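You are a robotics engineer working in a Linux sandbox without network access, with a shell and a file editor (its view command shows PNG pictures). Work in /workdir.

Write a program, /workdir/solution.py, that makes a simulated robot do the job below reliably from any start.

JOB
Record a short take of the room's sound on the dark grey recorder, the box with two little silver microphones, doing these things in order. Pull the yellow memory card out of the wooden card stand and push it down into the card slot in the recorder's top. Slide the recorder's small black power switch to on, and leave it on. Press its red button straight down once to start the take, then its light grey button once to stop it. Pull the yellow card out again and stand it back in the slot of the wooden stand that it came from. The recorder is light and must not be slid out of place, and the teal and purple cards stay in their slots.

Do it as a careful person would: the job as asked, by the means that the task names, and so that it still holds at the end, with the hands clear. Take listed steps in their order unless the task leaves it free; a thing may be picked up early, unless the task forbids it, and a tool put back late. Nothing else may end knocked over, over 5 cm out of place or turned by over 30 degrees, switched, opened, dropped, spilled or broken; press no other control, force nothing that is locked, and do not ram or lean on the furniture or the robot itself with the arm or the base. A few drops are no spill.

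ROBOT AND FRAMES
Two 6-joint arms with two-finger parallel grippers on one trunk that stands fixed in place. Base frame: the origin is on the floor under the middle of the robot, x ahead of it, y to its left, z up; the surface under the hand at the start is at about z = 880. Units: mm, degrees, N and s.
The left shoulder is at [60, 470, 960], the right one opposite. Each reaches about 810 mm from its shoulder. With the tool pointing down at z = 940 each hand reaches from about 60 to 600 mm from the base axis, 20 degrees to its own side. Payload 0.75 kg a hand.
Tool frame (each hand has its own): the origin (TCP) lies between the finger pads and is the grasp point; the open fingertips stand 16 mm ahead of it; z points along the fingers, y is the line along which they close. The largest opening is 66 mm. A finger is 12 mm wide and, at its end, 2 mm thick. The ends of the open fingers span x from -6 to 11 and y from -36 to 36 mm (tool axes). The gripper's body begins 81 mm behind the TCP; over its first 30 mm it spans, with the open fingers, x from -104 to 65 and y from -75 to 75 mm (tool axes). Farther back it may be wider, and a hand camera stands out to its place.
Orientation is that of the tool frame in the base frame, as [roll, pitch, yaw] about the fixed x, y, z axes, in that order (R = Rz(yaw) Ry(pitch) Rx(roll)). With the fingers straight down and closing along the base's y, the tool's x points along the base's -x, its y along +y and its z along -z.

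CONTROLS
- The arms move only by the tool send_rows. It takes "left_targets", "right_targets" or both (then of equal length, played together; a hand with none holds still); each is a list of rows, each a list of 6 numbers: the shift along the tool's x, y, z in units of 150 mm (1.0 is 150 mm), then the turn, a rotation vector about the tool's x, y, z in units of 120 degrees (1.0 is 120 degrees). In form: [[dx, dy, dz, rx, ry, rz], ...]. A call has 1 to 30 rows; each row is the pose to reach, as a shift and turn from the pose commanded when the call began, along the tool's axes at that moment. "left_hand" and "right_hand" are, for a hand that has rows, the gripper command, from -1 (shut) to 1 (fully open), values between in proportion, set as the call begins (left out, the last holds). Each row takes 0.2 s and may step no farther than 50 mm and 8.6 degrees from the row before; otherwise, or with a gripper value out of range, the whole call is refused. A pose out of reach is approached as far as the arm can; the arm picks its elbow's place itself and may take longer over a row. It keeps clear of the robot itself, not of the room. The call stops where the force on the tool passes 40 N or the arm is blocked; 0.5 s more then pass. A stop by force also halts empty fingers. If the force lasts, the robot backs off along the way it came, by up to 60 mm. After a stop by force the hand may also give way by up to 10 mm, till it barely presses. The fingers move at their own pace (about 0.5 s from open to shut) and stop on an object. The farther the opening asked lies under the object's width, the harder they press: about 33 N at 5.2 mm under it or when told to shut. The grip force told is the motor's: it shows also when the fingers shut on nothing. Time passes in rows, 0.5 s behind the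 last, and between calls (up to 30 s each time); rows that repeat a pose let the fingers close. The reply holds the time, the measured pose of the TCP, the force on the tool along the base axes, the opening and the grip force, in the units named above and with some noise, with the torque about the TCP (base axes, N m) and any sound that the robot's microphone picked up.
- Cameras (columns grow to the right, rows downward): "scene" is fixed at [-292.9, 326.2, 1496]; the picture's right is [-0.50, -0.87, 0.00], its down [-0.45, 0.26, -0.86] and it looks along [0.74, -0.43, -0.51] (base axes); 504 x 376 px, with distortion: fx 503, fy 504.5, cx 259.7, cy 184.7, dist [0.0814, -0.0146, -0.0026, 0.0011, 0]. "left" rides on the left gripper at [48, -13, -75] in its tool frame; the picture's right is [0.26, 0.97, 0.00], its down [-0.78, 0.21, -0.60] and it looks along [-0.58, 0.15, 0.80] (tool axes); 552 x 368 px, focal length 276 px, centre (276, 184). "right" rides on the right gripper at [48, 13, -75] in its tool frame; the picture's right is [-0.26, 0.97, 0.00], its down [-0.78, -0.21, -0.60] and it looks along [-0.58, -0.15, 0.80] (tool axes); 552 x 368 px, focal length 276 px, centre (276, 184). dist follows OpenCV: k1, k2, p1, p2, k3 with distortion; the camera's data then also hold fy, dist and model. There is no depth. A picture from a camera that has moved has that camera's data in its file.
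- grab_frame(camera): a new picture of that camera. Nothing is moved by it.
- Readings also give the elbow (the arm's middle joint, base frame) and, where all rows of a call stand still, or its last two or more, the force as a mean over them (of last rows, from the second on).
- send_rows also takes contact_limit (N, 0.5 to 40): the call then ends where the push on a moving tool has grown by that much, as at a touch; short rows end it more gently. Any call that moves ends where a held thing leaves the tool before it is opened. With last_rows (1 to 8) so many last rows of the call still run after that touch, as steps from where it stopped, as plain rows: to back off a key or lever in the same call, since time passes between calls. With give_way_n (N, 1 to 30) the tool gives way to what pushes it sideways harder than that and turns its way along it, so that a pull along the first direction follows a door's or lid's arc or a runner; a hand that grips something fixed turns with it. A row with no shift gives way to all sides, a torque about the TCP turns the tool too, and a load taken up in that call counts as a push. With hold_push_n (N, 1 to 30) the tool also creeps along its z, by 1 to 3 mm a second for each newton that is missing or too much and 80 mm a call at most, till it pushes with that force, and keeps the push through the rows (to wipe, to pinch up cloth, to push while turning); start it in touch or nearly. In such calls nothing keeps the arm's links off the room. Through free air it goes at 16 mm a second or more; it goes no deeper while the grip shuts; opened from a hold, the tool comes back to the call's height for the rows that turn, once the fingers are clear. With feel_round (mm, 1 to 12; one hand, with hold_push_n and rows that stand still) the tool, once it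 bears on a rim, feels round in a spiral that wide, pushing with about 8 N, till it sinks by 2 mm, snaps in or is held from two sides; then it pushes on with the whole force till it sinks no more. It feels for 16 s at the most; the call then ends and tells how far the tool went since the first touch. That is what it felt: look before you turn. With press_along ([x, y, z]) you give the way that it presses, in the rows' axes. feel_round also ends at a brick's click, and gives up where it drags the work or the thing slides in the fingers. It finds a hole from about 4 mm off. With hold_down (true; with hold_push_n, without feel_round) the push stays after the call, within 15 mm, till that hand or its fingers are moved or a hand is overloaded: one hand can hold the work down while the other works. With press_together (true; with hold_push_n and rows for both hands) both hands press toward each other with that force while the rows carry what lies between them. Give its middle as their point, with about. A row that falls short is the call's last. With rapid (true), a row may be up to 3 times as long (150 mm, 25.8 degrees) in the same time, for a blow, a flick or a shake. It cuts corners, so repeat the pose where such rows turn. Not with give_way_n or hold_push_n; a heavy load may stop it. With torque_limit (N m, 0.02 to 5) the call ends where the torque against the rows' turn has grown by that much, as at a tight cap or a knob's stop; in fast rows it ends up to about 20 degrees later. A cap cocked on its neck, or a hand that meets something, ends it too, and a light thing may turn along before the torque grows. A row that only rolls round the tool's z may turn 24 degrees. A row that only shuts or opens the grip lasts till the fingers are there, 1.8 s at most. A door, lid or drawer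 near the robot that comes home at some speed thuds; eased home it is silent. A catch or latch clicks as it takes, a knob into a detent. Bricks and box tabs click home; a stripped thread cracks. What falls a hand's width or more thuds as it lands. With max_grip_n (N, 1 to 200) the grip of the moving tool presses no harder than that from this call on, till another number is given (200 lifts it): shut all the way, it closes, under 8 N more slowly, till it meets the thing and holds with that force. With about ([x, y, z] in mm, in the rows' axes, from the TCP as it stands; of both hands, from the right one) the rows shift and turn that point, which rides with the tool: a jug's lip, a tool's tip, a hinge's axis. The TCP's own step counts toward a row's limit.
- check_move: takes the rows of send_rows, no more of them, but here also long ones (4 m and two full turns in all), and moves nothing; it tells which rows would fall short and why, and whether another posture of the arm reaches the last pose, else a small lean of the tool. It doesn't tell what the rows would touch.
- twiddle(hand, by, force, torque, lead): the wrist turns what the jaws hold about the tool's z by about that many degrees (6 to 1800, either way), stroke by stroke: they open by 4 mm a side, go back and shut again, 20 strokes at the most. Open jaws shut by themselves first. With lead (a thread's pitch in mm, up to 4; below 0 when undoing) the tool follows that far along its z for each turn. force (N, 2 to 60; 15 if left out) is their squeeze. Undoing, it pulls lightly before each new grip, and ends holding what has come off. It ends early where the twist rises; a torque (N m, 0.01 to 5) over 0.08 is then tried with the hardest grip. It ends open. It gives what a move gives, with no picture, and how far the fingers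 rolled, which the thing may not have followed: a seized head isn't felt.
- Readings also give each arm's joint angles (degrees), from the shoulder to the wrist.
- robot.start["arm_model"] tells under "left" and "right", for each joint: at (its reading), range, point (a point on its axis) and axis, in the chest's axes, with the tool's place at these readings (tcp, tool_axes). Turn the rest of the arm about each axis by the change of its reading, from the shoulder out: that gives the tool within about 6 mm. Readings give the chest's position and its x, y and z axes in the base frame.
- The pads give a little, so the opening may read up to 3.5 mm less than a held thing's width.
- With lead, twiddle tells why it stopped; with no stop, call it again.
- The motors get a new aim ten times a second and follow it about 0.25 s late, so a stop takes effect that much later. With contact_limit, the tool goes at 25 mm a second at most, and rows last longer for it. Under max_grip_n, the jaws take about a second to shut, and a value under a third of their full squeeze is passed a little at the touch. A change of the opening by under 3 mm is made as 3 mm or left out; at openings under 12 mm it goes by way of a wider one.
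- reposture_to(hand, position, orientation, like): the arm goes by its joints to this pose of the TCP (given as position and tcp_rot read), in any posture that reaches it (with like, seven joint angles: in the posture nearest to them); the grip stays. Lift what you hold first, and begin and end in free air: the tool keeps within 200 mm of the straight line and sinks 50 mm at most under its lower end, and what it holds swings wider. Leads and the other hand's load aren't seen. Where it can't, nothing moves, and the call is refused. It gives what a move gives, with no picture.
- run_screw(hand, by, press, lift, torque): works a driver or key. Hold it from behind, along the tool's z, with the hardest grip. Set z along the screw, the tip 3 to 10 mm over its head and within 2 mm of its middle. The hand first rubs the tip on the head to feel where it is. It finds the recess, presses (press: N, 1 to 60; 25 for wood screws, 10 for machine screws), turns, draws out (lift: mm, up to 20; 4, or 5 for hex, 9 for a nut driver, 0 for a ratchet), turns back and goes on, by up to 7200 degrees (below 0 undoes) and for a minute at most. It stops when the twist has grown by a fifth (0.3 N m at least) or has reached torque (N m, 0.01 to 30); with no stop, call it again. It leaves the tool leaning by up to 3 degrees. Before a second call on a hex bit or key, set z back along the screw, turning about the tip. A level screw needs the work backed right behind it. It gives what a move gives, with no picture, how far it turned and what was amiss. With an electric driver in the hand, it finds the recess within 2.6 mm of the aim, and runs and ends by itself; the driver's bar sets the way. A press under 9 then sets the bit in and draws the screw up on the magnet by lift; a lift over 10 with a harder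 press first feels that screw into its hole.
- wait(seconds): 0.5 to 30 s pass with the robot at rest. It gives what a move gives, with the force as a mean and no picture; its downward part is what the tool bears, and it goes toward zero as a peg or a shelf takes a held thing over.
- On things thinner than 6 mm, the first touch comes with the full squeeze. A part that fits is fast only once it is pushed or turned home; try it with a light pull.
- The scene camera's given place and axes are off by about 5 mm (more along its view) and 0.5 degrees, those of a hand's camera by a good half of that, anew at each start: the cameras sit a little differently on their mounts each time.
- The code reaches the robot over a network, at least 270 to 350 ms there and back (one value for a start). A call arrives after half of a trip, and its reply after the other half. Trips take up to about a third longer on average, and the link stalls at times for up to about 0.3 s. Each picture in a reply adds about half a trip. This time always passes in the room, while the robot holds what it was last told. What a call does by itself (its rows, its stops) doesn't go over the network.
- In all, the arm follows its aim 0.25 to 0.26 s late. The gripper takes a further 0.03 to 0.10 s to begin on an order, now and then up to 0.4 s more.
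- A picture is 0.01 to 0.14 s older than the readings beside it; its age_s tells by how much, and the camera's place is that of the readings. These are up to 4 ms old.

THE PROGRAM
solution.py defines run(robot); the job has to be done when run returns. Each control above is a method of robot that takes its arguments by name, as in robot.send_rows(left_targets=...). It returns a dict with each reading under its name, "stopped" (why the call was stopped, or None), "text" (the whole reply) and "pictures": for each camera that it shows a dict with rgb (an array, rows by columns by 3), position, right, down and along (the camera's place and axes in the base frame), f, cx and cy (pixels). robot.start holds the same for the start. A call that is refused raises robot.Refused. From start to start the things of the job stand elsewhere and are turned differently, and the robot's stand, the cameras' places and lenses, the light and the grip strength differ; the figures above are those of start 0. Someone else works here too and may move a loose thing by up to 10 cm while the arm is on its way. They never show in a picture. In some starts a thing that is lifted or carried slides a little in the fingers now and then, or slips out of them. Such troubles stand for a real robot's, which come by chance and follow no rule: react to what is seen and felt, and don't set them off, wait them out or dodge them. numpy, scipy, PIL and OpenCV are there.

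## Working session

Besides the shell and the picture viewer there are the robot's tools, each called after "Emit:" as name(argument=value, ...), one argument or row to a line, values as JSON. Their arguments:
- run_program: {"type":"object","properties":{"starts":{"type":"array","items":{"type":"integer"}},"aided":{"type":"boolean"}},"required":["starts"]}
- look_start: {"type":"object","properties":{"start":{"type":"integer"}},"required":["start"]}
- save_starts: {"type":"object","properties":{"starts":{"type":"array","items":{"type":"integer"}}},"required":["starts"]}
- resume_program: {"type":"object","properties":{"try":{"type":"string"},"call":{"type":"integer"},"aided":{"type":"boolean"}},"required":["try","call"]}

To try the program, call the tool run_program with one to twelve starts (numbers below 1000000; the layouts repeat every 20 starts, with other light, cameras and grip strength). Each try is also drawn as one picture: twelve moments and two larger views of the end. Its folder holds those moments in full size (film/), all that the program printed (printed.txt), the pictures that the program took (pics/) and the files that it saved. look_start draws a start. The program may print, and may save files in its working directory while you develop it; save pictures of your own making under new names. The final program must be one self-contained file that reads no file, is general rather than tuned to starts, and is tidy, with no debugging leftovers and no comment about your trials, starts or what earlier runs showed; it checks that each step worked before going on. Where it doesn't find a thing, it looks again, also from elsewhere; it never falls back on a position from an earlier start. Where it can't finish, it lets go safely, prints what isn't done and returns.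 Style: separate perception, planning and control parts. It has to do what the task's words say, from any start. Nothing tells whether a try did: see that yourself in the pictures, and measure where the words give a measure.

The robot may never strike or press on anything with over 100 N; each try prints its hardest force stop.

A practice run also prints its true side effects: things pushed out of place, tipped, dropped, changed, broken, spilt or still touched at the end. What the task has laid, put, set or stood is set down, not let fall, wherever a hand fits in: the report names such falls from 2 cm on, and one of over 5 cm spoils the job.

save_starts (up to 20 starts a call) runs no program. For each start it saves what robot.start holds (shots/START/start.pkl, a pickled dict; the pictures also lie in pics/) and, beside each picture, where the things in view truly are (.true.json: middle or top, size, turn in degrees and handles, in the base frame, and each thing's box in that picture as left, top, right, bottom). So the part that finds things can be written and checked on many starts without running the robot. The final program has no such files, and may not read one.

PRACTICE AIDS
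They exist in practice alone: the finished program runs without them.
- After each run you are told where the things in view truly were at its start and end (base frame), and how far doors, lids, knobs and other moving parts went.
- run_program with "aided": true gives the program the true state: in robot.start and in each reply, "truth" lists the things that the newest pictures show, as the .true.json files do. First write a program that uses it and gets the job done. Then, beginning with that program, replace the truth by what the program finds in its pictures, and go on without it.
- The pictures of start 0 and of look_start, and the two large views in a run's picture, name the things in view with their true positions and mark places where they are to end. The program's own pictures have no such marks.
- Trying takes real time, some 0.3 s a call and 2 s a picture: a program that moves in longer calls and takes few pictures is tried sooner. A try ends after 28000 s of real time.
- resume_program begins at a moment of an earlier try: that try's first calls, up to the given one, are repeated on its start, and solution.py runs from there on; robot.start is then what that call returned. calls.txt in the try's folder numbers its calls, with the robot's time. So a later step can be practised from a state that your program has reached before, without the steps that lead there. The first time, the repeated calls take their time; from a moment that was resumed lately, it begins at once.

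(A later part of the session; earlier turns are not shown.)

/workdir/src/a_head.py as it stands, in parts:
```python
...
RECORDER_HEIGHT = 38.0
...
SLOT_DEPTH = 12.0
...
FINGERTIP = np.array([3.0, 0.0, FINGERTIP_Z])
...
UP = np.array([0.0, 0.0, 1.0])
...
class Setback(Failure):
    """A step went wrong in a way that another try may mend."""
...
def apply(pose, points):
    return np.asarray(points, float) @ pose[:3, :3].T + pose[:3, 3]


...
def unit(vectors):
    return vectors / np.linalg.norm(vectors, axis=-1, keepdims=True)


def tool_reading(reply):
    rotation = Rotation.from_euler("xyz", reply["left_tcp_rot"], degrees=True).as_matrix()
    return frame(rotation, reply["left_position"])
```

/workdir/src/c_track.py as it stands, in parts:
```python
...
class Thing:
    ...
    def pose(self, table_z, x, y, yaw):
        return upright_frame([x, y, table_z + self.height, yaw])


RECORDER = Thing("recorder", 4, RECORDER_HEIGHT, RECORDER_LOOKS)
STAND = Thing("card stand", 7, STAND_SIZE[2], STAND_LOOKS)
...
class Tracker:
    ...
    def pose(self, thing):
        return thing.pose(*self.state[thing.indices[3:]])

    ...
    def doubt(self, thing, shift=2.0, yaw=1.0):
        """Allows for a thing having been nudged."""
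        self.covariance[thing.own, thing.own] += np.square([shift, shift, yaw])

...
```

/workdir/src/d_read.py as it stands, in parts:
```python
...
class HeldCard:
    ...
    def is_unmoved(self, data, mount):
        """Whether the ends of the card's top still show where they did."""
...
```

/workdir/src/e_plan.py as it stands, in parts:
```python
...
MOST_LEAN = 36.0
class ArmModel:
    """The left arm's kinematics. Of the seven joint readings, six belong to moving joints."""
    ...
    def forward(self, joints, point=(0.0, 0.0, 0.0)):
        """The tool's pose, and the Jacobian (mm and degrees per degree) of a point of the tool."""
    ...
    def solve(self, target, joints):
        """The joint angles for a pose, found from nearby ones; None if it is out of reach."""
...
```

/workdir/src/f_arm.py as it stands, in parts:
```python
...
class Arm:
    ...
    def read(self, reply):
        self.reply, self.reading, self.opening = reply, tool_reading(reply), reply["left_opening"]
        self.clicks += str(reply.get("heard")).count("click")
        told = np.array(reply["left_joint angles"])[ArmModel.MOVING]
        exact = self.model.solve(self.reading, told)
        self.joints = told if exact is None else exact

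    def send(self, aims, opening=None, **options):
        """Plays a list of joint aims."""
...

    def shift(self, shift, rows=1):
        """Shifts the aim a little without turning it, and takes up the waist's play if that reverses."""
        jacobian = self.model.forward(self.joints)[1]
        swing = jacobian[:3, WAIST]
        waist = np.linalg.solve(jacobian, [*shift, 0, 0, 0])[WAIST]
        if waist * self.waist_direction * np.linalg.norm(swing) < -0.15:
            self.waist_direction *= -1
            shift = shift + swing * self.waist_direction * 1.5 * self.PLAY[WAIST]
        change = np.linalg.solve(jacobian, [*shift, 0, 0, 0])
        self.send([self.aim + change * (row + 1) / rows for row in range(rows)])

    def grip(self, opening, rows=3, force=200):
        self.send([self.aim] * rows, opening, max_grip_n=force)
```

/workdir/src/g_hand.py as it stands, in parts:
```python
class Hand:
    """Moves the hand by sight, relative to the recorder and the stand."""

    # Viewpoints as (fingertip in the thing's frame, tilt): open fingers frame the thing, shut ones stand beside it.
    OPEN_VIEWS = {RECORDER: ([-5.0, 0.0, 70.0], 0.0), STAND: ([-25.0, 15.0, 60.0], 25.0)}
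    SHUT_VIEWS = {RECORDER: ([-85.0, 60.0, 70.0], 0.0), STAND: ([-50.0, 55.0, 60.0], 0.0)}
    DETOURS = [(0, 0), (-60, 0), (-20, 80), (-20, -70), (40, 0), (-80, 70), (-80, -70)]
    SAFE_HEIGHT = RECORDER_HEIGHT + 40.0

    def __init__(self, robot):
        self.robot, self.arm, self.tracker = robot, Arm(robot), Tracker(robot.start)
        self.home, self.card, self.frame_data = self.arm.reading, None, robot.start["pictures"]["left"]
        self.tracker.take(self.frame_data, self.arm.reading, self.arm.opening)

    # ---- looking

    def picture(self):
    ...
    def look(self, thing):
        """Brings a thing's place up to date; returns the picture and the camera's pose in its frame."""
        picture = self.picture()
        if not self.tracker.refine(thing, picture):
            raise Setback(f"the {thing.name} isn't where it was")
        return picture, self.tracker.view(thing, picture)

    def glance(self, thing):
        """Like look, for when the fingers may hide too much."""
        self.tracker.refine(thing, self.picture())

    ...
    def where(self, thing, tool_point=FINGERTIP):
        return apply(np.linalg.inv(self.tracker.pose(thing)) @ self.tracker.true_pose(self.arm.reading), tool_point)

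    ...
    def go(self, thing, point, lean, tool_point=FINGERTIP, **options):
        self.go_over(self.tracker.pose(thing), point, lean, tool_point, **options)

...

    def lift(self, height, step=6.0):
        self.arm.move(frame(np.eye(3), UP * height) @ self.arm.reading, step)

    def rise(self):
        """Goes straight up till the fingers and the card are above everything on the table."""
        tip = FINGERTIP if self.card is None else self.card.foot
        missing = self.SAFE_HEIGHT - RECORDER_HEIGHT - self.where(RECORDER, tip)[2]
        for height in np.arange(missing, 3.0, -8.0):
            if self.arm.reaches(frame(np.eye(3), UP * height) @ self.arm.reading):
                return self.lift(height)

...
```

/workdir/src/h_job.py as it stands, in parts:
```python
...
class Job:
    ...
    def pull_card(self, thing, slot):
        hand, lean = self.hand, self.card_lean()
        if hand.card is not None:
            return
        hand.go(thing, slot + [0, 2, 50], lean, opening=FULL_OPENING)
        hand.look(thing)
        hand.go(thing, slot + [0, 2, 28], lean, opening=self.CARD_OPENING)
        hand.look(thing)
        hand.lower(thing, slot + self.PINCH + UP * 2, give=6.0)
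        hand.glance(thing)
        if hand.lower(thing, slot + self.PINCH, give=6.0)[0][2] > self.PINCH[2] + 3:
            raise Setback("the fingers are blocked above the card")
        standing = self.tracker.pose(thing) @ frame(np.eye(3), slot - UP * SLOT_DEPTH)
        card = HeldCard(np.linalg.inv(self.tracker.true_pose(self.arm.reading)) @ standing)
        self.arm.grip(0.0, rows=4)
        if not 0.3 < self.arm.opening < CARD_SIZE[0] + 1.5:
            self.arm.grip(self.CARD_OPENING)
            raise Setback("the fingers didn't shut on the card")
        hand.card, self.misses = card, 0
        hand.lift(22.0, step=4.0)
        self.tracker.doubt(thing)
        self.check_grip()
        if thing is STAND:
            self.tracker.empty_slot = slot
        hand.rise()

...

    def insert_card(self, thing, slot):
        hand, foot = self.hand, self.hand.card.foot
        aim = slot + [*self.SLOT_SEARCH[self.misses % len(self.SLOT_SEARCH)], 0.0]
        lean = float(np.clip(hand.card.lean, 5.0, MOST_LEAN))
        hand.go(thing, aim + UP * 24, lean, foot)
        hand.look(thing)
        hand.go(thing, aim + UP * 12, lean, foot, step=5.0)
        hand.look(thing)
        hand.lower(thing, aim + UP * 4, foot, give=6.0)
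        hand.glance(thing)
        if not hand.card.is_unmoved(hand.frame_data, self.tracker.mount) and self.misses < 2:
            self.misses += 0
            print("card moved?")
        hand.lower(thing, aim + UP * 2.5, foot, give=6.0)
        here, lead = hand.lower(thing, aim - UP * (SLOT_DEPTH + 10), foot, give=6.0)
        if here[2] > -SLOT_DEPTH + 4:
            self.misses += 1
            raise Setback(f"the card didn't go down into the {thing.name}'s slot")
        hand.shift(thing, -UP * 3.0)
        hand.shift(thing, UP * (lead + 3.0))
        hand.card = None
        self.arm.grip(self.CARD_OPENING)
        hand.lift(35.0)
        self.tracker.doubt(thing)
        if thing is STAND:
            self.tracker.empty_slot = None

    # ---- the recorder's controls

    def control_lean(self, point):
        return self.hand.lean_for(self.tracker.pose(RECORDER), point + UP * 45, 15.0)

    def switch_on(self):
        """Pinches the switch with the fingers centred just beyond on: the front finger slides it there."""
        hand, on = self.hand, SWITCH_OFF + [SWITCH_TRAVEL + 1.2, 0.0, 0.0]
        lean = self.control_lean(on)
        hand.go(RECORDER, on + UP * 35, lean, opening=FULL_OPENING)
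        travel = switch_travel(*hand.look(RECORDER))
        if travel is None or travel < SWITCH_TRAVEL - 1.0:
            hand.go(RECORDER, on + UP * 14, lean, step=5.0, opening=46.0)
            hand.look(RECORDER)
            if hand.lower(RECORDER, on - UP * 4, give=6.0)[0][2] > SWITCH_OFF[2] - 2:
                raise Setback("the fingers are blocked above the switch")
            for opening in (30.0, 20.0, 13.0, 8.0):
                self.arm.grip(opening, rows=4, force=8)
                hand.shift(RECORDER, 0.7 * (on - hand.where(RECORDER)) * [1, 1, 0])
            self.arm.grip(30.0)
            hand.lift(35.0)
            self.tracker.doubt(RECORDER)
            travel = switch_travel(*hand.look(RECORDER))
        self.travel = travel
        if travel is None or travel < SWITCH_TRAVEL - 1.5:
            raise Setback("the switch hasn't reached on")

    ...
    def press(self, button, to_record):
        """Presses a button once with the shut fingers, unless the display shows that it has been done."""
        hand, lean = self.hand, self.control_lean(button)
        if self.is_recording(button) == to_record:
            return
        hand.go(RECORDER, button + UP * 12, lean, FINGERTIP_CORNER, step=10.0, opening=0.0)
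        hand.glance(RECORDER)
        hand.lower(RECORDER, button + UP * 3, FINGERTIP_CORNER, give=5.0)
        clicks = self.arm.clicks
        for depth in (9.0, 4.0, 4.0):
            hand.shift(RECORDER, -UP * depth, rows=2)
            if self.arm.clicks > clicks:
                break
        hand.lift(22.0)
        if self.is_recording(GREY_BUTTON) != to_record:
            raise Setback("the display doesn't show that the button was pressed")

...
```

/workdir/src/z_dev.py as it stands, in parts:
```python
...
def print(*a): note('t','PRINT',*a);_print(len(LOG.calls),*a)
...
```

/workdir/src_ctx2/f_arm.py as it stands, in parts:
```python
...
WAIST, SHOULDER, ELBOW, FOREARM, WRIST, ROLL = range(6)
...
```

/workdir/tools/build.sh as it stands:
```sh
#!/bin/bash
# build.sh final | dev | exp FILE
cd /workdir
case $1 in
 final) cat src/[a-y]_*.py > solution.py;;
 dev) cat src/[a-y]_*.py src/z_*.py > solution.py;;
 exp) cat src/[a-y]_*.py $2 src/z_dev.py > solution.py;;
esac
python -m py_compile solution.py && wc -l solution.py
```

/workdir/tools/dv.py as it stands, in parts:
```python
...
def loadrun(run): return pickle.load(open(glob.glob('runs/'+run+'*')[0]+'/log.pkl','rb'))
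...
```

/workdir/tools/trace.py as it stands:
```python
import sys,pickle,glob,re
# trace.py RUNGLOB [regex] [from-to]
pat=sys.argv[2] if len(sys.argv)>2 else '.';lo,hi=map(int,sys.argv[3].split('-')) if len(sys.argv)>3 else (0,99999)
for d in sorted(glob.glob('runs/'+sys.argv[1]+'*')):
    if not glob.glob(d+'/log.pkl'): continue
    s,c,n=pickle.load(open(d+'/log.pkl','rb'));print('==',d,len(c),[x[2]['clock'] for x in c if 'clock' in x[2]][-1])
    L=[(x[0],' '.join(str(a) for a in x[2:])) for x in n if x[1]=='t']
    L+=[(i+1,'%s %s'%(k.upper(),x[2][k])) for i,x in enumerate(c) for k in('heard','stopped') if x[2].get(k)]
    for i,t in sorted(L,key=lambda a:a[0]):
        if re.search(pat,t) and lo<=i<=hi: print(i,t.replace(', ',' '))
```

```bash
cd /workdir; wc -l src/*; python tools/trace.py 014 | cut -c1-130
```

```text
   86 src/a_head.py
  207 src/b_see.py
   67 src/b_spot.py
  131 src/c_track.py
  116 src/d_read.py
   81 src/e_plan.py
   77 src/f_arm.py
  131 src/g_hand.py
  242 src/h_job.py
   42 src/z_dev.py
 1180 total
== runs/014_start0 239 287.2
0 calib 0.73 [50.8 -12.9 -76.3]
1 guess True [435.0 221.0 0.0]
2 guess True [402.0 47.0 -10.0]
4 calib 0.83 [50.8 -12.9 -76.4]
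4 relocate reco 0.59 [444.0 229.5 0.0]
4 refine reco True (301 334) [1.5 -2.3 -0.4 883.7 444.7 232.4 2.0 402.0 47.0 -10.0]
6 calib 0.83 [50.8 -12.9 -76.4]
6 refine reco True (318 346) [1.4 -2.3 -2.3 883.5 445.1 231.6 -0.2 402.2 46.9 -10.0]
8 calib 1.0 [50.8 -13.1 -76.3]
8 relocate card 0.64 [422.2 58.0 0.0]
8 refine card True (135 136) [1.3 -3.0 -2.4 880.7 445.2 231.6 -0.2 426.5 56.3 0.4]
10 refine card True (118 118) [1.2 -2.9 -2.5 879.9 445.4 231.6 -0.4 426.7 56.0 0.3]
10 yellow_share 1.0
10 yellow_share 0.0
10 yellow_share 0.0
12 refine card True (84 84) [1.5 -3.3 -3.2 883.2 444.9 230.2 -1.1 426.2 53.9 -0.6]
14 refine card True (58 58) [1.5 -3.1 -3.3 883.6 444.5 230.3 -1.2 425.6 54.0 -0.7]
30 lower [-0.2 0.4 9.6] 0.8
31 refine card True (50 50) [1.4 -3.2 -3.3 883.6 444.7 229.9 -1.2 425.8 53.3 -0.6]
36 lower [-0.3 0.5 3.4] 0.4
41 refine card True (112 112) [1.3 -3.4 -3.2 883.1 444.7 229.8 -1.2 425.9 53.2 -0.8]
41 card True 1.57 [0.2 -0.0 -0.1 0.4] [-1.4 -0.2 31.0] 25.4
43 refine reco True (49 54) [1.3 -3.2 -3.1 883.0 446.6 232.6 -0.7 426.2 53.7 -0.6]
45 refine reco True (45 49) [1.3 -3.3 -3.2 883.3 446.8 232.3 -0.8 426.2 53.4 -0.7]
52 lower [0.4 0.2 4.5] 1.3
53 refine reco True (46 50) [1.2 -3.4 -3.1 883.6 447.5 231.6 -0.8 426.8 52.9 -0.6]
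53 unmoved True
59 lower [0.4 -0.6 -0.4] 0.0
65 lower [2.1 -1.4 -0.6] 7.0
65 PRINT Trying again: the card didn't go down into the recorder's slot.
68 refine reco True (178 200) [1.7 -2.7 -2.4 884.5 446.0 230.0 -0.0 426.6 52.7 -0.1]
70 refine card True (112 112) [1.4 -2.8 -2.5 882.2 445.2 230.9 0.0 425.1 54.7 -0.0]
70 card True 1.57 [0.1 0.1 -2.1 2.3] [-3.2 -0.3 32.7] 27.7
72 refine reco True (41 46) [1.3 -3.0 -2.3 883.3 445.5 231.7 0.1 425.4 55.1 0.2]
74 refine reco True (43 46) [1.3 -3.0 -2.2 883.5 446.0 231.9 0.1 425.7 55.2 0.2]
86 lower [0.1 0.1 1.4] 0.1
87 refine reco True (43 47) [1.4 -3.0 -2.3 883.5 445.8 232.0 0.1 425.6 55.3 0.2]
87 unmoved True
87 lower [0.2 0.0 1.4] 0.0
104 lower [0.5 -0.3 -11.8] 7.2
110 refine reco True (296 357) [2.1 -2.9 -2.4 881.4 445.5 234.1 0.2 425.4 56.5 0.0]
110 yellow_share 0.98
112 refine reco True (252 279) [1.4 -2.7 -2.4 883.2 444.7 232.6 0.3 424.8 55.2 0.1]
112 switch_travel 0.0
114 refine reco True (218 239) [1.3 -2.7 -2.4 883.4 444.8 232.5 0.4 424.9 55.1 0.1]
130 lower [-0.2 0.3 5.3] 0.5
141 refine reco True (181 212) [1.3 -2.7 -2.4 882.9 445.4 232.5 0.6 424.9 55.1 0.1]
141 switch_travel 12.0
143 refine reco True (164 176) [1.4 -2.8 -2.6 882.4 446.4 230.4 0.2 425.5 53.2 -0.1]
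143 likeness 1.0
145 refine reco True (122 129) [1.5 -2.7 -2.9 883.2 445.8 231.3 0.2 425.0 53.9 -0.2]
151 lower [0.0 0.3 5.8] 2.3
152 HEARD click
155 refine reco True (237 250) [1.5 -2.7 -2.7 882.7 446.0 231.9 0.2 425.2 54.4 -0.1]
155 likeness 0.24
157 refine reco True (255 262) [1.5 -2.7 -2.7 882.5 445.7 231.7 0.2 425.1 54.3 -0.1]
157 likeness 0.24
159 refine reco True (109 111) [1.5 -2.6 -2.8 883.5 445.9 232.1 0.3 425.1 54.7 -0.1]
166 lower [0.6 0.0 6.2] 1.1
167 HEARD click
170 refine reco True (243 255) [1.6 -2.6 -2.9 882.0 446.0 231.4 0.1 425.2 54.1 -0.2]
170 likeness 0.87
172 refine reco True (327 360) [1.4 -2.7 -2.6 883.6 446.1 232.9 0.2 425.4 55.3 -0.1]
174 refine reco True (136 153) [1.5 -2.6 -2.7 884.3 446.8 231.9 0.2 425.9 54.6 -0.1]
190 lower [0.1 0.4 9.5] 0.6
191 refine reco True (100 119) [1.5 -2.6 -2.7 883.9 446.9 232.0 0.2 425.9 54.6 -0.2]
193 lower [-0.3 0.3 6.8] 0.0
198 refine card True (112 112) [1.4 -2.8 -2.7 882.6 446.9 231.9 0.2 425.6 54.3 -0.2]
198 card True 1.54 [0.2 0.0 -0.7 -0.3] [-3.1 -0.2 34.7] 24.8
200 refine card True (65 65) [1.4 -2.8 -2.7 883.7 446.7 231.7 0.2 425.2 54.0 -0.2]
202 refine card True (55 55) [1.4 -2.8 -2.7 883.7 446.9 231.7 0.2 425.6 53.9 -0.2]
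211 lower [-0.2 -0.3 3.4] 0.0
212 refine card True (51 51) [1.3 -2.8 -2.7 883.6 447.0 231.7 0.2 425.7 53.9 -0.2]
212 unmoved True
213 lower [-0.2 0.1 2.5] 0.0
231 lower [1.3 -1.7 -12.8] 6.4
237 refine card True (99 99) [1.2 -3.0 -2.8 880.4 447.5 232.1 0.1 426.9 54.8 0.0]
237 yellow_share 1.0
237 PRINT The take is recorded and the yellow card is back in the stand.
```

```bash
cd /workdir; cat > tools/path.py <<'E'
exec(open('tools/dv.py').read())
s,c,n=loadrun(sys.argv[1]);M=ArmModel(s)
for rng in sys.argv[2:]:
    lo,hi=map(int,rng.split('-'));p0=None;last=None
    for i in range(lo,hi+1):
        k,r=c[i-1][1],c[i-1][2]
        if c[i-1][0]!='send_rows': print(i,'pic');continue
        T=tool_reading(r);p=apply(T,[0,0,28]);j=M.solve(T,np.array(r['left_joint angles'])[M.MOVING])
        if p0 is None: p0=p;last=j;lp=p
        row=np.array(k['left_targets'][-1]);cmd=T[:3,:3]@row[:3]*150
        print(i,'cmd %5.1f %5.1f %5.1f'%tuple(cmd),'| d %5.1f %5.1f %5.1f'%tuple(p-lp),'| at %5.1f %5.1f %5.1f'%tuple(p-p0),'| dj',' '.join('%5.2f'%a for a in j-last),'F',r['left_wrist_force'][2]);last=j;lp=p
E
python tools/path.py 014 13-36 44-65 73-104
```

```text
13 cmd  -1.3   0.5 -22.1 | d   0.0   0.0   0.0 | at   0.0   0.0   0.0 | dj  0.00  0.00  0.00  0.00  0.00  0.00 F 6.8
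14 pic
15 cmd  -0.7   1.4  -1.2 | d  -0.6   1.7  -3.2 | at  -0.6   1.7  -3.2 | dj -0.19  0.03  0.60  0.30 -0.31 -0.56 F 6.3
16 cmd  -0.3   0.2  -1.2 | d  -0.2   0.2  -1.7 | at  -0.8   1.9  -4.9 | dj -0.01  0.05  0.26  0.08 -0.28 -0.16 F 6.6
17 cmd  -0.2   0.1  -1.2 | d   0.2   0.3  -0.5 | at  -0.6   2.2  -5.4 | dj -0.04  0.03  0.06  0.03 -0.06 -0.09 F 6.0
18 cmd  -1.4  -1.3  -1.2 | d   0.3   0.2  -0.9 | at  -0.3   2.4  -6.3 | dj -0.03 -0.04  0.28  0.09 -0.38 -0.08 F 6.7
19 cmd  -0.5  -0.2  -1.2 | d  -0.5   0.4  -2.1 | at  -0.9   2.8  -8.4 | dj  0.01  0.06  0.29  0.03 -0.23 -0.05 F 6.9
20 cmd  -0.1  -0.5  -1.2 | d   0.4  -0.3  -0.4 | at  -0.5   2.5  -8.8 | dj  0.01  0.02  0.07  0.07 -0.22 -0.07 F 7.1
21 cmd  -0.3  -0.3  -1.2 | d  -1.0  -0.5  -1.4 | at  -1.5   1.9 -10.2 | dj  0.09 -0.04  0.37  0.18 -0.39 -0.14 F 6.4
22 cmd   1.5   1.2  -1.2 | d  -0.3  -0.4  -2.2 | at  -1.8   1.5 -12.4 | dj  0.09  0.29 -0.09 -0.09  0.01 -0.03 F 3.3
23 cmd   0.5   0.4  -1.2 | d   0.3   0.3  -0.3 | at  -1.4   1.8 -12.7 | dj -0.07 -0.02  0.12  0.11 -0.16 -0.25 F 5.5
24 cmd   0.3   0.2  -1.2 | d   0.4   0.4  -1.1 | at  -1.0   2.2 -13.8 | dj -0.07  0.09  0.08  0.06 -0.12 -0.16 F 5.6
25 cmd   0.0  -0.1  -1.2 | d   0.6   0.1  -1.0 | at  -0.4   2.3 -14.8 | dj -0.05  0.14 -0.03  0.04 -0.08 -0.11 F 6.2
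26 cmd  -1.5  -1.3  -1.2 | d   0.2  -0.3  -1.2 | at  -0.3   1.9 -16.0 | dj  0.02  0.05  0.19  0.11 -0.36 -0.14 F 6.6
27 cmd  -0.5   0.1  -1.2 | d  -0.4   0.3  -1.7 | at  -0.7   2.3 -17.7 | dj  0.01  0.07  0.20  0.01 -0.15 -0.00 F 7.3
28 cmd  -0.2  -0.2  -1.2 | d  -0.4   0.1  -1.3 | at  -1.1   2.3 -19.0 | dj  0.04 -0.03  0.32  0.04 -0.36  0.09 F 7.3
29 cmd   0.1  -0.2  -1.2 | d  -0.1   0.0  -0.4 | at  -1.2   2.3 -19.4 | dj  0.01  0.01  0.06  0.02 -0.07 -0.03 F 6.4
30 cmd   0.1  -0.2  -1.2 | d   0.0   0.0  -1.8 | at  -1.2   2.4 -21.2 | dj  0.02  0.10  0.21  0.05 -0.32 -0.22 F 7.1
31 pic
32 cmd   0.3  -0.7  -1.2 | d  -0.9  -0.9  -1.1 | at  -2.1   1.5 -22.3 | dj  0.13  0.09  0.08  0.08 -0.12  0.01 F 5.1
33 cmd   2.0   1.1  -0.5 | d  -0.4   0.3  -1.7 | at  -2.5   1.8 -24.0 | dj -0.02  0.14  0.09  0.04 -0.02 -0.20 F 2.4
34 cmd   1.2  -0.3  -0.0 | d  -0.1  -0.3  -2.1 | at  -2.6   1.5 -26.1 | dj  0.02  0.28 -0.06  0.05 -0.03 -0.00 F -0.5
35 cmd   1.2  -0.1  -0.0 | d   0.3  -0.1  -1.7 | at  -2.2   1.5 -27.8 | dj -0.02  0.27 -0.12 -0.01  0.01 -0.06 F -0.6
36 cmd   0.9  -0.0  -0.0 | d   1.0   0.4   0.4 | at  -1.2   1.9 -27.4 | dj -0.10  0.05 -0.17 -0.03  0.10  0.06 F -1.2
44 cmd   1.8   4.8 -15.0 | d   0.0   0.0   0.0 | at   0.0   0.0   0.0 | dj  0.00  0.00  0.00  0.00  0.00  0.00 F 7.0
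45 pic
46 cmd  -1.4  -1.4  -1.2 | d  -0.8   0.4  -3.2 | at  -0.8   0.4  -3.2 | dj  0.02  0.01  0.59  0.02 -0.50 -0.05 F 6.7
47 cmd   0.1  -0.5  -1.2 | d   0.0  -0.0  -0.8 | at  -0.8   0.4  -4.0 | dj -0.03 -0.01  0.20  0.13 -0.24 -0.07 F 6.6
48 cmd   0.1  -0.4  -1.2 | d   0.2  -0.2  -0.8 | at  -0.6   0.2  -4.8 | dj  0.03  0.06  0.06 -0.00 -0.17 -0.12 F 5.8
49 cmd  -0.1  -0.3  -1.2 | d   0.1  -0.2  -1.1 | at  -0.5  -0.0  -5.9 | dj  0.02  0.09  0.08  0.03 -0.15 -0.07 F 7.1
50 cmd  -0.2  -0.1  -1.2 | d  -0.3  -1.2  -1.4 | at  -0.8  -1.2  -7.3 | dj  0.15  0.12  0.09  0.03 -0.25  0.04 F 7.2
51 cmd   0.9   2.0  -1.2 | d  -0.2   0.0  -1.0 | at  -1.0  -1.2  -8.3 | dj -0.00  0.07  0.08  0.05 -0.05 -0.27 F 7.1
52 cmd   0.2   0.7  -1.2 | d   0.7   1.2  -0.8 | at  -0.3   0.0  -9.1 | dj -0.17  0.07  0.05  0.04 -0.03 -0.22 F 7.3
53 pic
54 cmd  -0.7  -1.9  -1.2 | d   0.0   0.4  -1.4 | at  -0.3   0.4 -10.5 | dj -0.03 -0.01  0.30  0.04 -0.33  0.01 F 6.7
55 cmd   0.2  -0.9  -0.3 | d  -0.4   0.1  -1.5 | at  -0.6   0.5 -12.0 | dj  0.02  0.10  0.11 -0.03 -0.07 -0.05 F 4.1
56 cmd   0.4  -1.0  -0.0 | d  -0.0  -0.1  -0.2 | at  -0.7   0.4 -12.2 | dj -0.01  0.08 -0.08  0.03  0.10 -0.02 F 3.9
57 cmd   0.5  -0.9  -0.0 | d  -1.1  -1.6  -0.9 | at  -1.7  -1.1 -13.1 | dj  0.23  0.12 -0.03 -0.05 -0.00  0.29 F 2.0
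58 cmd   2.1   1.5  -0.0 | d   0.2  -0.1  -0.5 | at  -1.5  -1.2 -13.6 | dj  0.00  0.07 -0.01  0.01 -0.05 -0.03 F -1.3
59 cmd   1.1   0.2  -0.0 | d   2.0  -0.2  -0.1 | at   0.4  -1.5 -13.7 | dj -0.09  0.27 -0.38  0.05  0.01 -0.06 F -1.0
60 cmd  -0.3   0.4  -1.2 | d   0.3   0.2   0.0 | at   0.7  -1.3 -13.7 | dj -0.08  0.04 -0.04  0.12  0.04 -0.22 F 0.6
61 cmd  -0.5   0.3  -1.2 | d   0.6   0.0  -0.0 | at   1.3  -1.3 -13.7 | dj  0.01 -0.01  0.00 -0.06 -0.14 -0.06 F 6.4
62 cmd  -0.9   0.3  -1.2 | d   0.6  -0.4   0.0 | at   1.8  -1.7 -13.7 | dj -0.04  0.01  0.04  0.19 -0.18 -0.15 F 7.6
63 cmd  -1.3   0.6  -1.2 | d   0.3  -0.4  -0.2 | at   2.1  -2.1 -13.8 | dj -0.05  0.05  0.03  0.23 -0.10 -0.18 F 10.2
64 cmd  -1.5   0.9  -1.2 | d   0.3  -0.1  -0.1 | at   2.5  -2.2 -13.9 | dj -0.07 -0.16  0.38  0.30 -0.49 -0.04 F 14.2
65 cmd  -1.7   1.0  -1.2 | d  -0.3  -0.0   0.1 | at   2.1  -2.2 -13.9 | dj -0.02 -0.33  0.61  0.27 -0.62 -0.45 F 13.8
73 cmd  -1.6   2.6 -11.7 | d   0.0   0.0   0.0 | at   0.0   0.0   0.0 | dj  0.00  0.00  0.00  0.00  0.00  0.00 F 7.1
74 pic
75 cmd  -0.0   0.1  -1.2 | d  -0.4   0.4  -2.4 | at  -0.4   0.4  -2.4 | dj -0.03  0.15  0.22  0.03 -0.13 -0.11 F 5.5
76 cmd   0.3  -0.2  -1.2 | d   0.5   0.1  -0.5 | at   0.2   0.5  -2.9 | dj -0.02  0.04  0.03 -0.02 -0.15 -0.04 F 5.6
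77 cmd  -1.0  -1.6  -1.2 | d   0.9  -0.2  -1.3 | at   1.1   0.3  -4.2 | dj -0.02  0.08  0.16  0.11 -0.42  0.00 F 7.2
78 cmd  -0.8  -0.1  -1.2 | d  -0.8   0.2  -1.9 | at   0.3   0.5  -6.1 | dj  0.03 -0.08  0.51  0.08 -0.43 -0.12 F 5.9
79 cmd  -0.2  -0.2  -1.2 | d  -1.0  -0.6  -2.3 | at  -0.7  -0.1  -8.4 | dj  0.13  0.09  0.28 -0.00 -0.26 -0.05 F 5.7
80 cmd   1.3   1.4  -1.2 | d  -0.2   0.0  -0.4 | at  -0.9  -0.1  -8.8 | dj -0.01  0.05  0.01  0.03  0.05 -0.22 F 4.4
81 cmd   0.6   0.1  -1.2 | d   0.1   0.0  -1.1 | at  -0.8  -0.1  -9.9 | dj -0.01  0.08  0.10  0.04 -0.15 -0.10 F 4.2
82 cmd   0.6   0.1  -1.2 | d  -0.0  -0.1  -2.7 | at  -0.9  -0.1 -12.6 | dj -0.02  0.37 -0.07  0.06  0.06 -0.17 F 3.1
83 cmd   0.6   0.2  -0.0 | d   0.1   0.2  -1.5 | at  -0.7   0.1 -14.2 | dj -0.03  0.21 -0.06 -0.02  0.06  0.01 F 1.2
84 cmd   0.5  -0.0  -0.0 | d   0.8   0.6  -0.6 | at   0.0   0.7 -14.8 | dj -0.08  0.02  0.09 -0.01 -0.20 -0.02 F 1.5
85 cmd  -0.9  -1.7   0.0 | d   0.2   0.0   0.0 | at   0.2   0.7 -14.8 | dj -0.01  0.03 -0.05 -0.00  0.02  0.00 F 0.3
86 cmd  -0.1  -0.4  -0.0 | d  -0.1  -0.5   0.1 | at   0.1   0.2 -14.7 | dj  0.06  0.01 -0.04 -0.01 -0.01  0.07 F 0.5
87 pic
88 cmd  -0.2  -0.0  -1.2 | d   0.6  -0.2  -0.1 | at   0.7  -0.0 -14.7 | dj -0.02  0.03  0.00  0.08 -0.14 -0.07 F 3.7
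89 cmd  -0.6   0.2  -1.2 | d   0.7  -0.3   0.0 | at   1.3  -0.4 -14.7 | dj -0.01  0.05 -0.05  0.08 -0.12 -0.05 F 6.0
90 cmd  -1.0   0.4  -1.2 | d   0.2   0.0  -0.9 | at   1.6  -0.4 -15.6 | dj  0.00  0.06  0.09  0.01 -0.17 -0.16 F 6.2
91 cmd  -1.2   0.4  -1.2 | d  -0.8   0.4  -2.8 | at   0.8   0.1 -18.4 | dj  0.02  0.01  0.51  0.03 -0.44 -0.05 F 5.6
92 cmd  -0.6   0.1  -1.2 | d  -1.3   0.4  -2.0 | at  -0.6   0.5 -20.4 | dj  0.00 -0.07  0.52  0.14 -0.29 -0.26 F 5.9
93 cmd   0.3  -0.2  -1.2 | d   0.2   0.0  -0.9 | at  -0.3   0.5 -21.3 | dj  0.01  0.03  0.13  0.01 -0.24 -0.07 F 5.8
94 cmd   0.2  -0.2  -1.2 | d   0.0  -0.1  -0.4 | at  -0.3   0.3 -21.7 | dj -0.01 -0.01  0.13  0.12 -0.17 -0.21 F 6.9
95 cmd   0.1  -0.1  -1.2 | d   0.2  -0.4  -0.3 | at  -0.1  -0.1 -22.0 | dj  0.06  0.02  0.02 -0.02 -0.16  0.04 F 5.8
96 cmd   0.8   1.5  -1.2 | d  -0.2  -0.1  -0.5 | at  -0.3  -0.2 -22.5 | dj -0.02  0.02  0.10  0.14 -0.07 -0.40 F 6.8
97 cmd   0.1   0.3  -1.2 | d  -0.1   0.0  -0.4 | at  -0.4  -0.2 -22.9 | dj  0.01  0.01  0.07  0.02 -0.07 -0.04 F 7.9
98 cmd   0.2   0.3  -1.2 | d   0.5  -0.2  -2.0 | at   0.1  -0.4 -24.9 | dj  0.03  0.24 -0.01 -0.05 -0.18 -0.05 F 5.9
99 cmd  -0.2   0.4  -1.2 | d  -0.0   0.2  -0.8 | at   0.1  -0.2 -25.7 | dj -0.03 -0.06  0.28  0.14 -0.30 -0.20 F 5.9
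100 cmd  -0.1   0.3  -1.2 | d  -0.6   0.5  -1.9 | at  -0.6   0.3 -27.6 | dj -0.04  0.16  0.10  0.03  0.07 -0.25 F 5.5
101 cmd   0.3  -0.1  -1.2 | d  -0.1   0.2  -0.4 | at  -0.6   0.5 -28.0 | dj -0.06 -0.02  0.15  0.16 -0.11 -0.01 F 6.1
102 cmd   0.4  -0.2  -1.2 | d   0.1  -0.1  -0.1 | at  -0.5   0.4 -28.1 | dj -0.02 -0.01  0.07  0.11 -0.12 -0.18 F 5.3
103 cmd   0.3  -0.1  -1.2 | d   0.1   0.0   0.0 | at  -0.4   0.4 -28.1 | dj -0.01  0.05 -0.07  0.00  0.08 -0.09 F 7.7
104 cmd   0.2  -0.1  -1.2 | d   0.8  -0.4   0.2 | at   0.3  -0.0 -27.8 | dj -0.04  0.01  0.01  0.18 -0.19 -0.22 F 9.6
```

```bash
cd /workdir; python - <<'E'
p='/workdir/src/f_arm.py';s=open(p).read()
a=s.index("    def shift(");b=s.index("    def grip(")
s=s[:a]+'''    def shift(self, shift, rows=1):
        """Shifts the aim a little without turning it."""
        change = np.linalg.solve(self.model.forward(self.joints)[1], [*shift, 0, 0, 0])
        self.send([self.aim + change * (row + 1) / rows for row in range(rows)])

    def steer(self, error, drop):
        """One step down that also works against a level error.

        The outward part is kept so small that shoulder and elbow don't reverse. The waist sticks
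        and jumps, so it is left alone while it is near enough.
        """
        lever = self.model.forward(self.joints)[1][:3, WAIST]
        sideways = unit(lever)
        outward = np.cross(sideways, UP)
        swing = np.clip(0.7 * error @ sideways, -0.9, 0.9) * (abs(error @ sideways) > 0.5)
        if swing * self.waist_direction < 0:
            self.waist_direction *= -1
            swing += self.waist_direction * 1.5 * self.PLAY[WAIST] * np.linalg.norm(lever)
        self.shift(swing * sideways + np.clip(0.5 * error @ outward, -0.7, 0.7) * outward - drop * UP)

'''+s[b:]
open(p,'w').write(s)
p='/workdir/src/g_hand.py';s=open(p).read()
a=s.index("    def shift(");b=s.index("    def lift(")
s=s[:a]+'''    def steer(self, thing, point, tool_point=FINGERTIP, drop=0.0):
        self.arm.steer(self.tracker.pose(thing)[:3, :3] @ (point - self.where(thing, tool_point)), drop)

    def lower(self, thing, point, tool_point=FINGERTIP, give=6.0):
        """Steps straight down to a point, or till the aim has gone `give` beyond something in the way.

        Returns where the tool's point has got to, and how far the aim is beyond it.
        """
        here, lead = self.where(thing, tool_point), 0.0
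        while here[2] > point[2] + self.DROP / 2 and lead <= give:
            self.steer(thing, point, tool_point, self.DROP)
            height, here = here[2], self.where(thing, tool_point)
            lead = max(0.0, lead + self.DROP - (height - here[2]))
        return here, lead

'''+s[b:]
s=s.replace("    SAFE_HEIGHT = RECORDER_HEIGHT + 40.0\n","    SAFE_HEIGHT, DROP = 40.0, 1.2\n").replace("self.SAFE_HEIGHT - RECORDER_HEIGHT - self","self.SAFE_HEIGHT - self")
open(p,'w').write(s)
p='/workdir/src/h_job.py';s=open(p).read()
a=s.index("    def insert_card(");b=s.index("    # ---- the recorder's controls")
s=s[:a]+'''    def enter_slot(self, thing, slot):
        """Steers the card's foot through the slot's mouth; a pass that drifts off is begun anew."""
        hand, foot = self.hand, self.hand.card.foot
        lean = float(np.clip(hand.card.lean, 5.0, MOST_LEAN))
        for leeway in (0.7, 0.8, 0.9, np.inf):
            hand.go(thing, slot + UP * 30, lean, foot)
            hand.look(thing)
            hand.go(thing, slot + UP * 18, lean, foot, step=5.0)
            hand.look(thing)
            hand.lower(thing, slot + UP * 7, foot)
            hand.glance(thing)
            if not hand.card.is_unmoved(hand.frame_data, self.tracker.mount):
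                print("card moved?")
            if np.abs(hand.lower(thing, slot + UP * 2.2, foot)[0] - slot)[:2].max() < leeway:
                break
        return hand.lower(thing, slot - UP * 5, foot, give=3.5)[0][2] < -3.5

    def insert_card(self, thing, slot):
        hand, foot = self.hand, self.hand.card.foot
        aim = slot + [*self.SLOT_SEARCH[self.misses % len(self.SLOT_SEARCH)], 0.0]
        if not self.enter_slot(thing, aim):
            self.misses += 1
            raise Setback(f"the card met the rim of the {thing.name}'s slot")
        here, lead = hand.lower(thing, slot - UP * (SLOT_DEPTH + 10), foot, give=7.0)
        if here[2] > -SLOT_DEPTH + 4:
            raise Setback(f"the card sticks in the {thing.name}'s slot")
        self.arm.shift(UP * lead)
        hand.card = None
        self.arm.grip(self.CARD_OPENING)
        hand.lift(35.0)
        self.tracker.doubt(thing)
        if thing is STAND:
            self.tracker.empty_slot = None

'''+s[b:]
s=s.replace('''        hand.lower(thing, slot + self.PINCH + UP * 2, give=6.0)
        hand.glance(thing)
        if hand.lower(thing, slot + self.PINCH, give=6.0)[0][2] > self.PINCH[2] + 3:''','''        hand.lower(thing, slot + self.PINCH + UP * 6)
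        hand.glance(thing)
        if hand.lower(thing, slot + self.PINCH)[0][2] > self.PINCH[2] + 3:''')
s=s.replace("on - UP * 4, give=6.0)","on - UP * 4)")
s=s.replace("                hand.shift(RECORDER, 0.7 * (on - hand.where(RECORDER)) * [1, 1, 0])\n","")
s=s.replace("hand.shift(RECORDER, -UP * depth, rows=2)","self.arm.shift(-UP * depth, rows=2)")
open(p,'w').write(s)
E
tools/build.sh dev
```

```text
1194 solution.py
```

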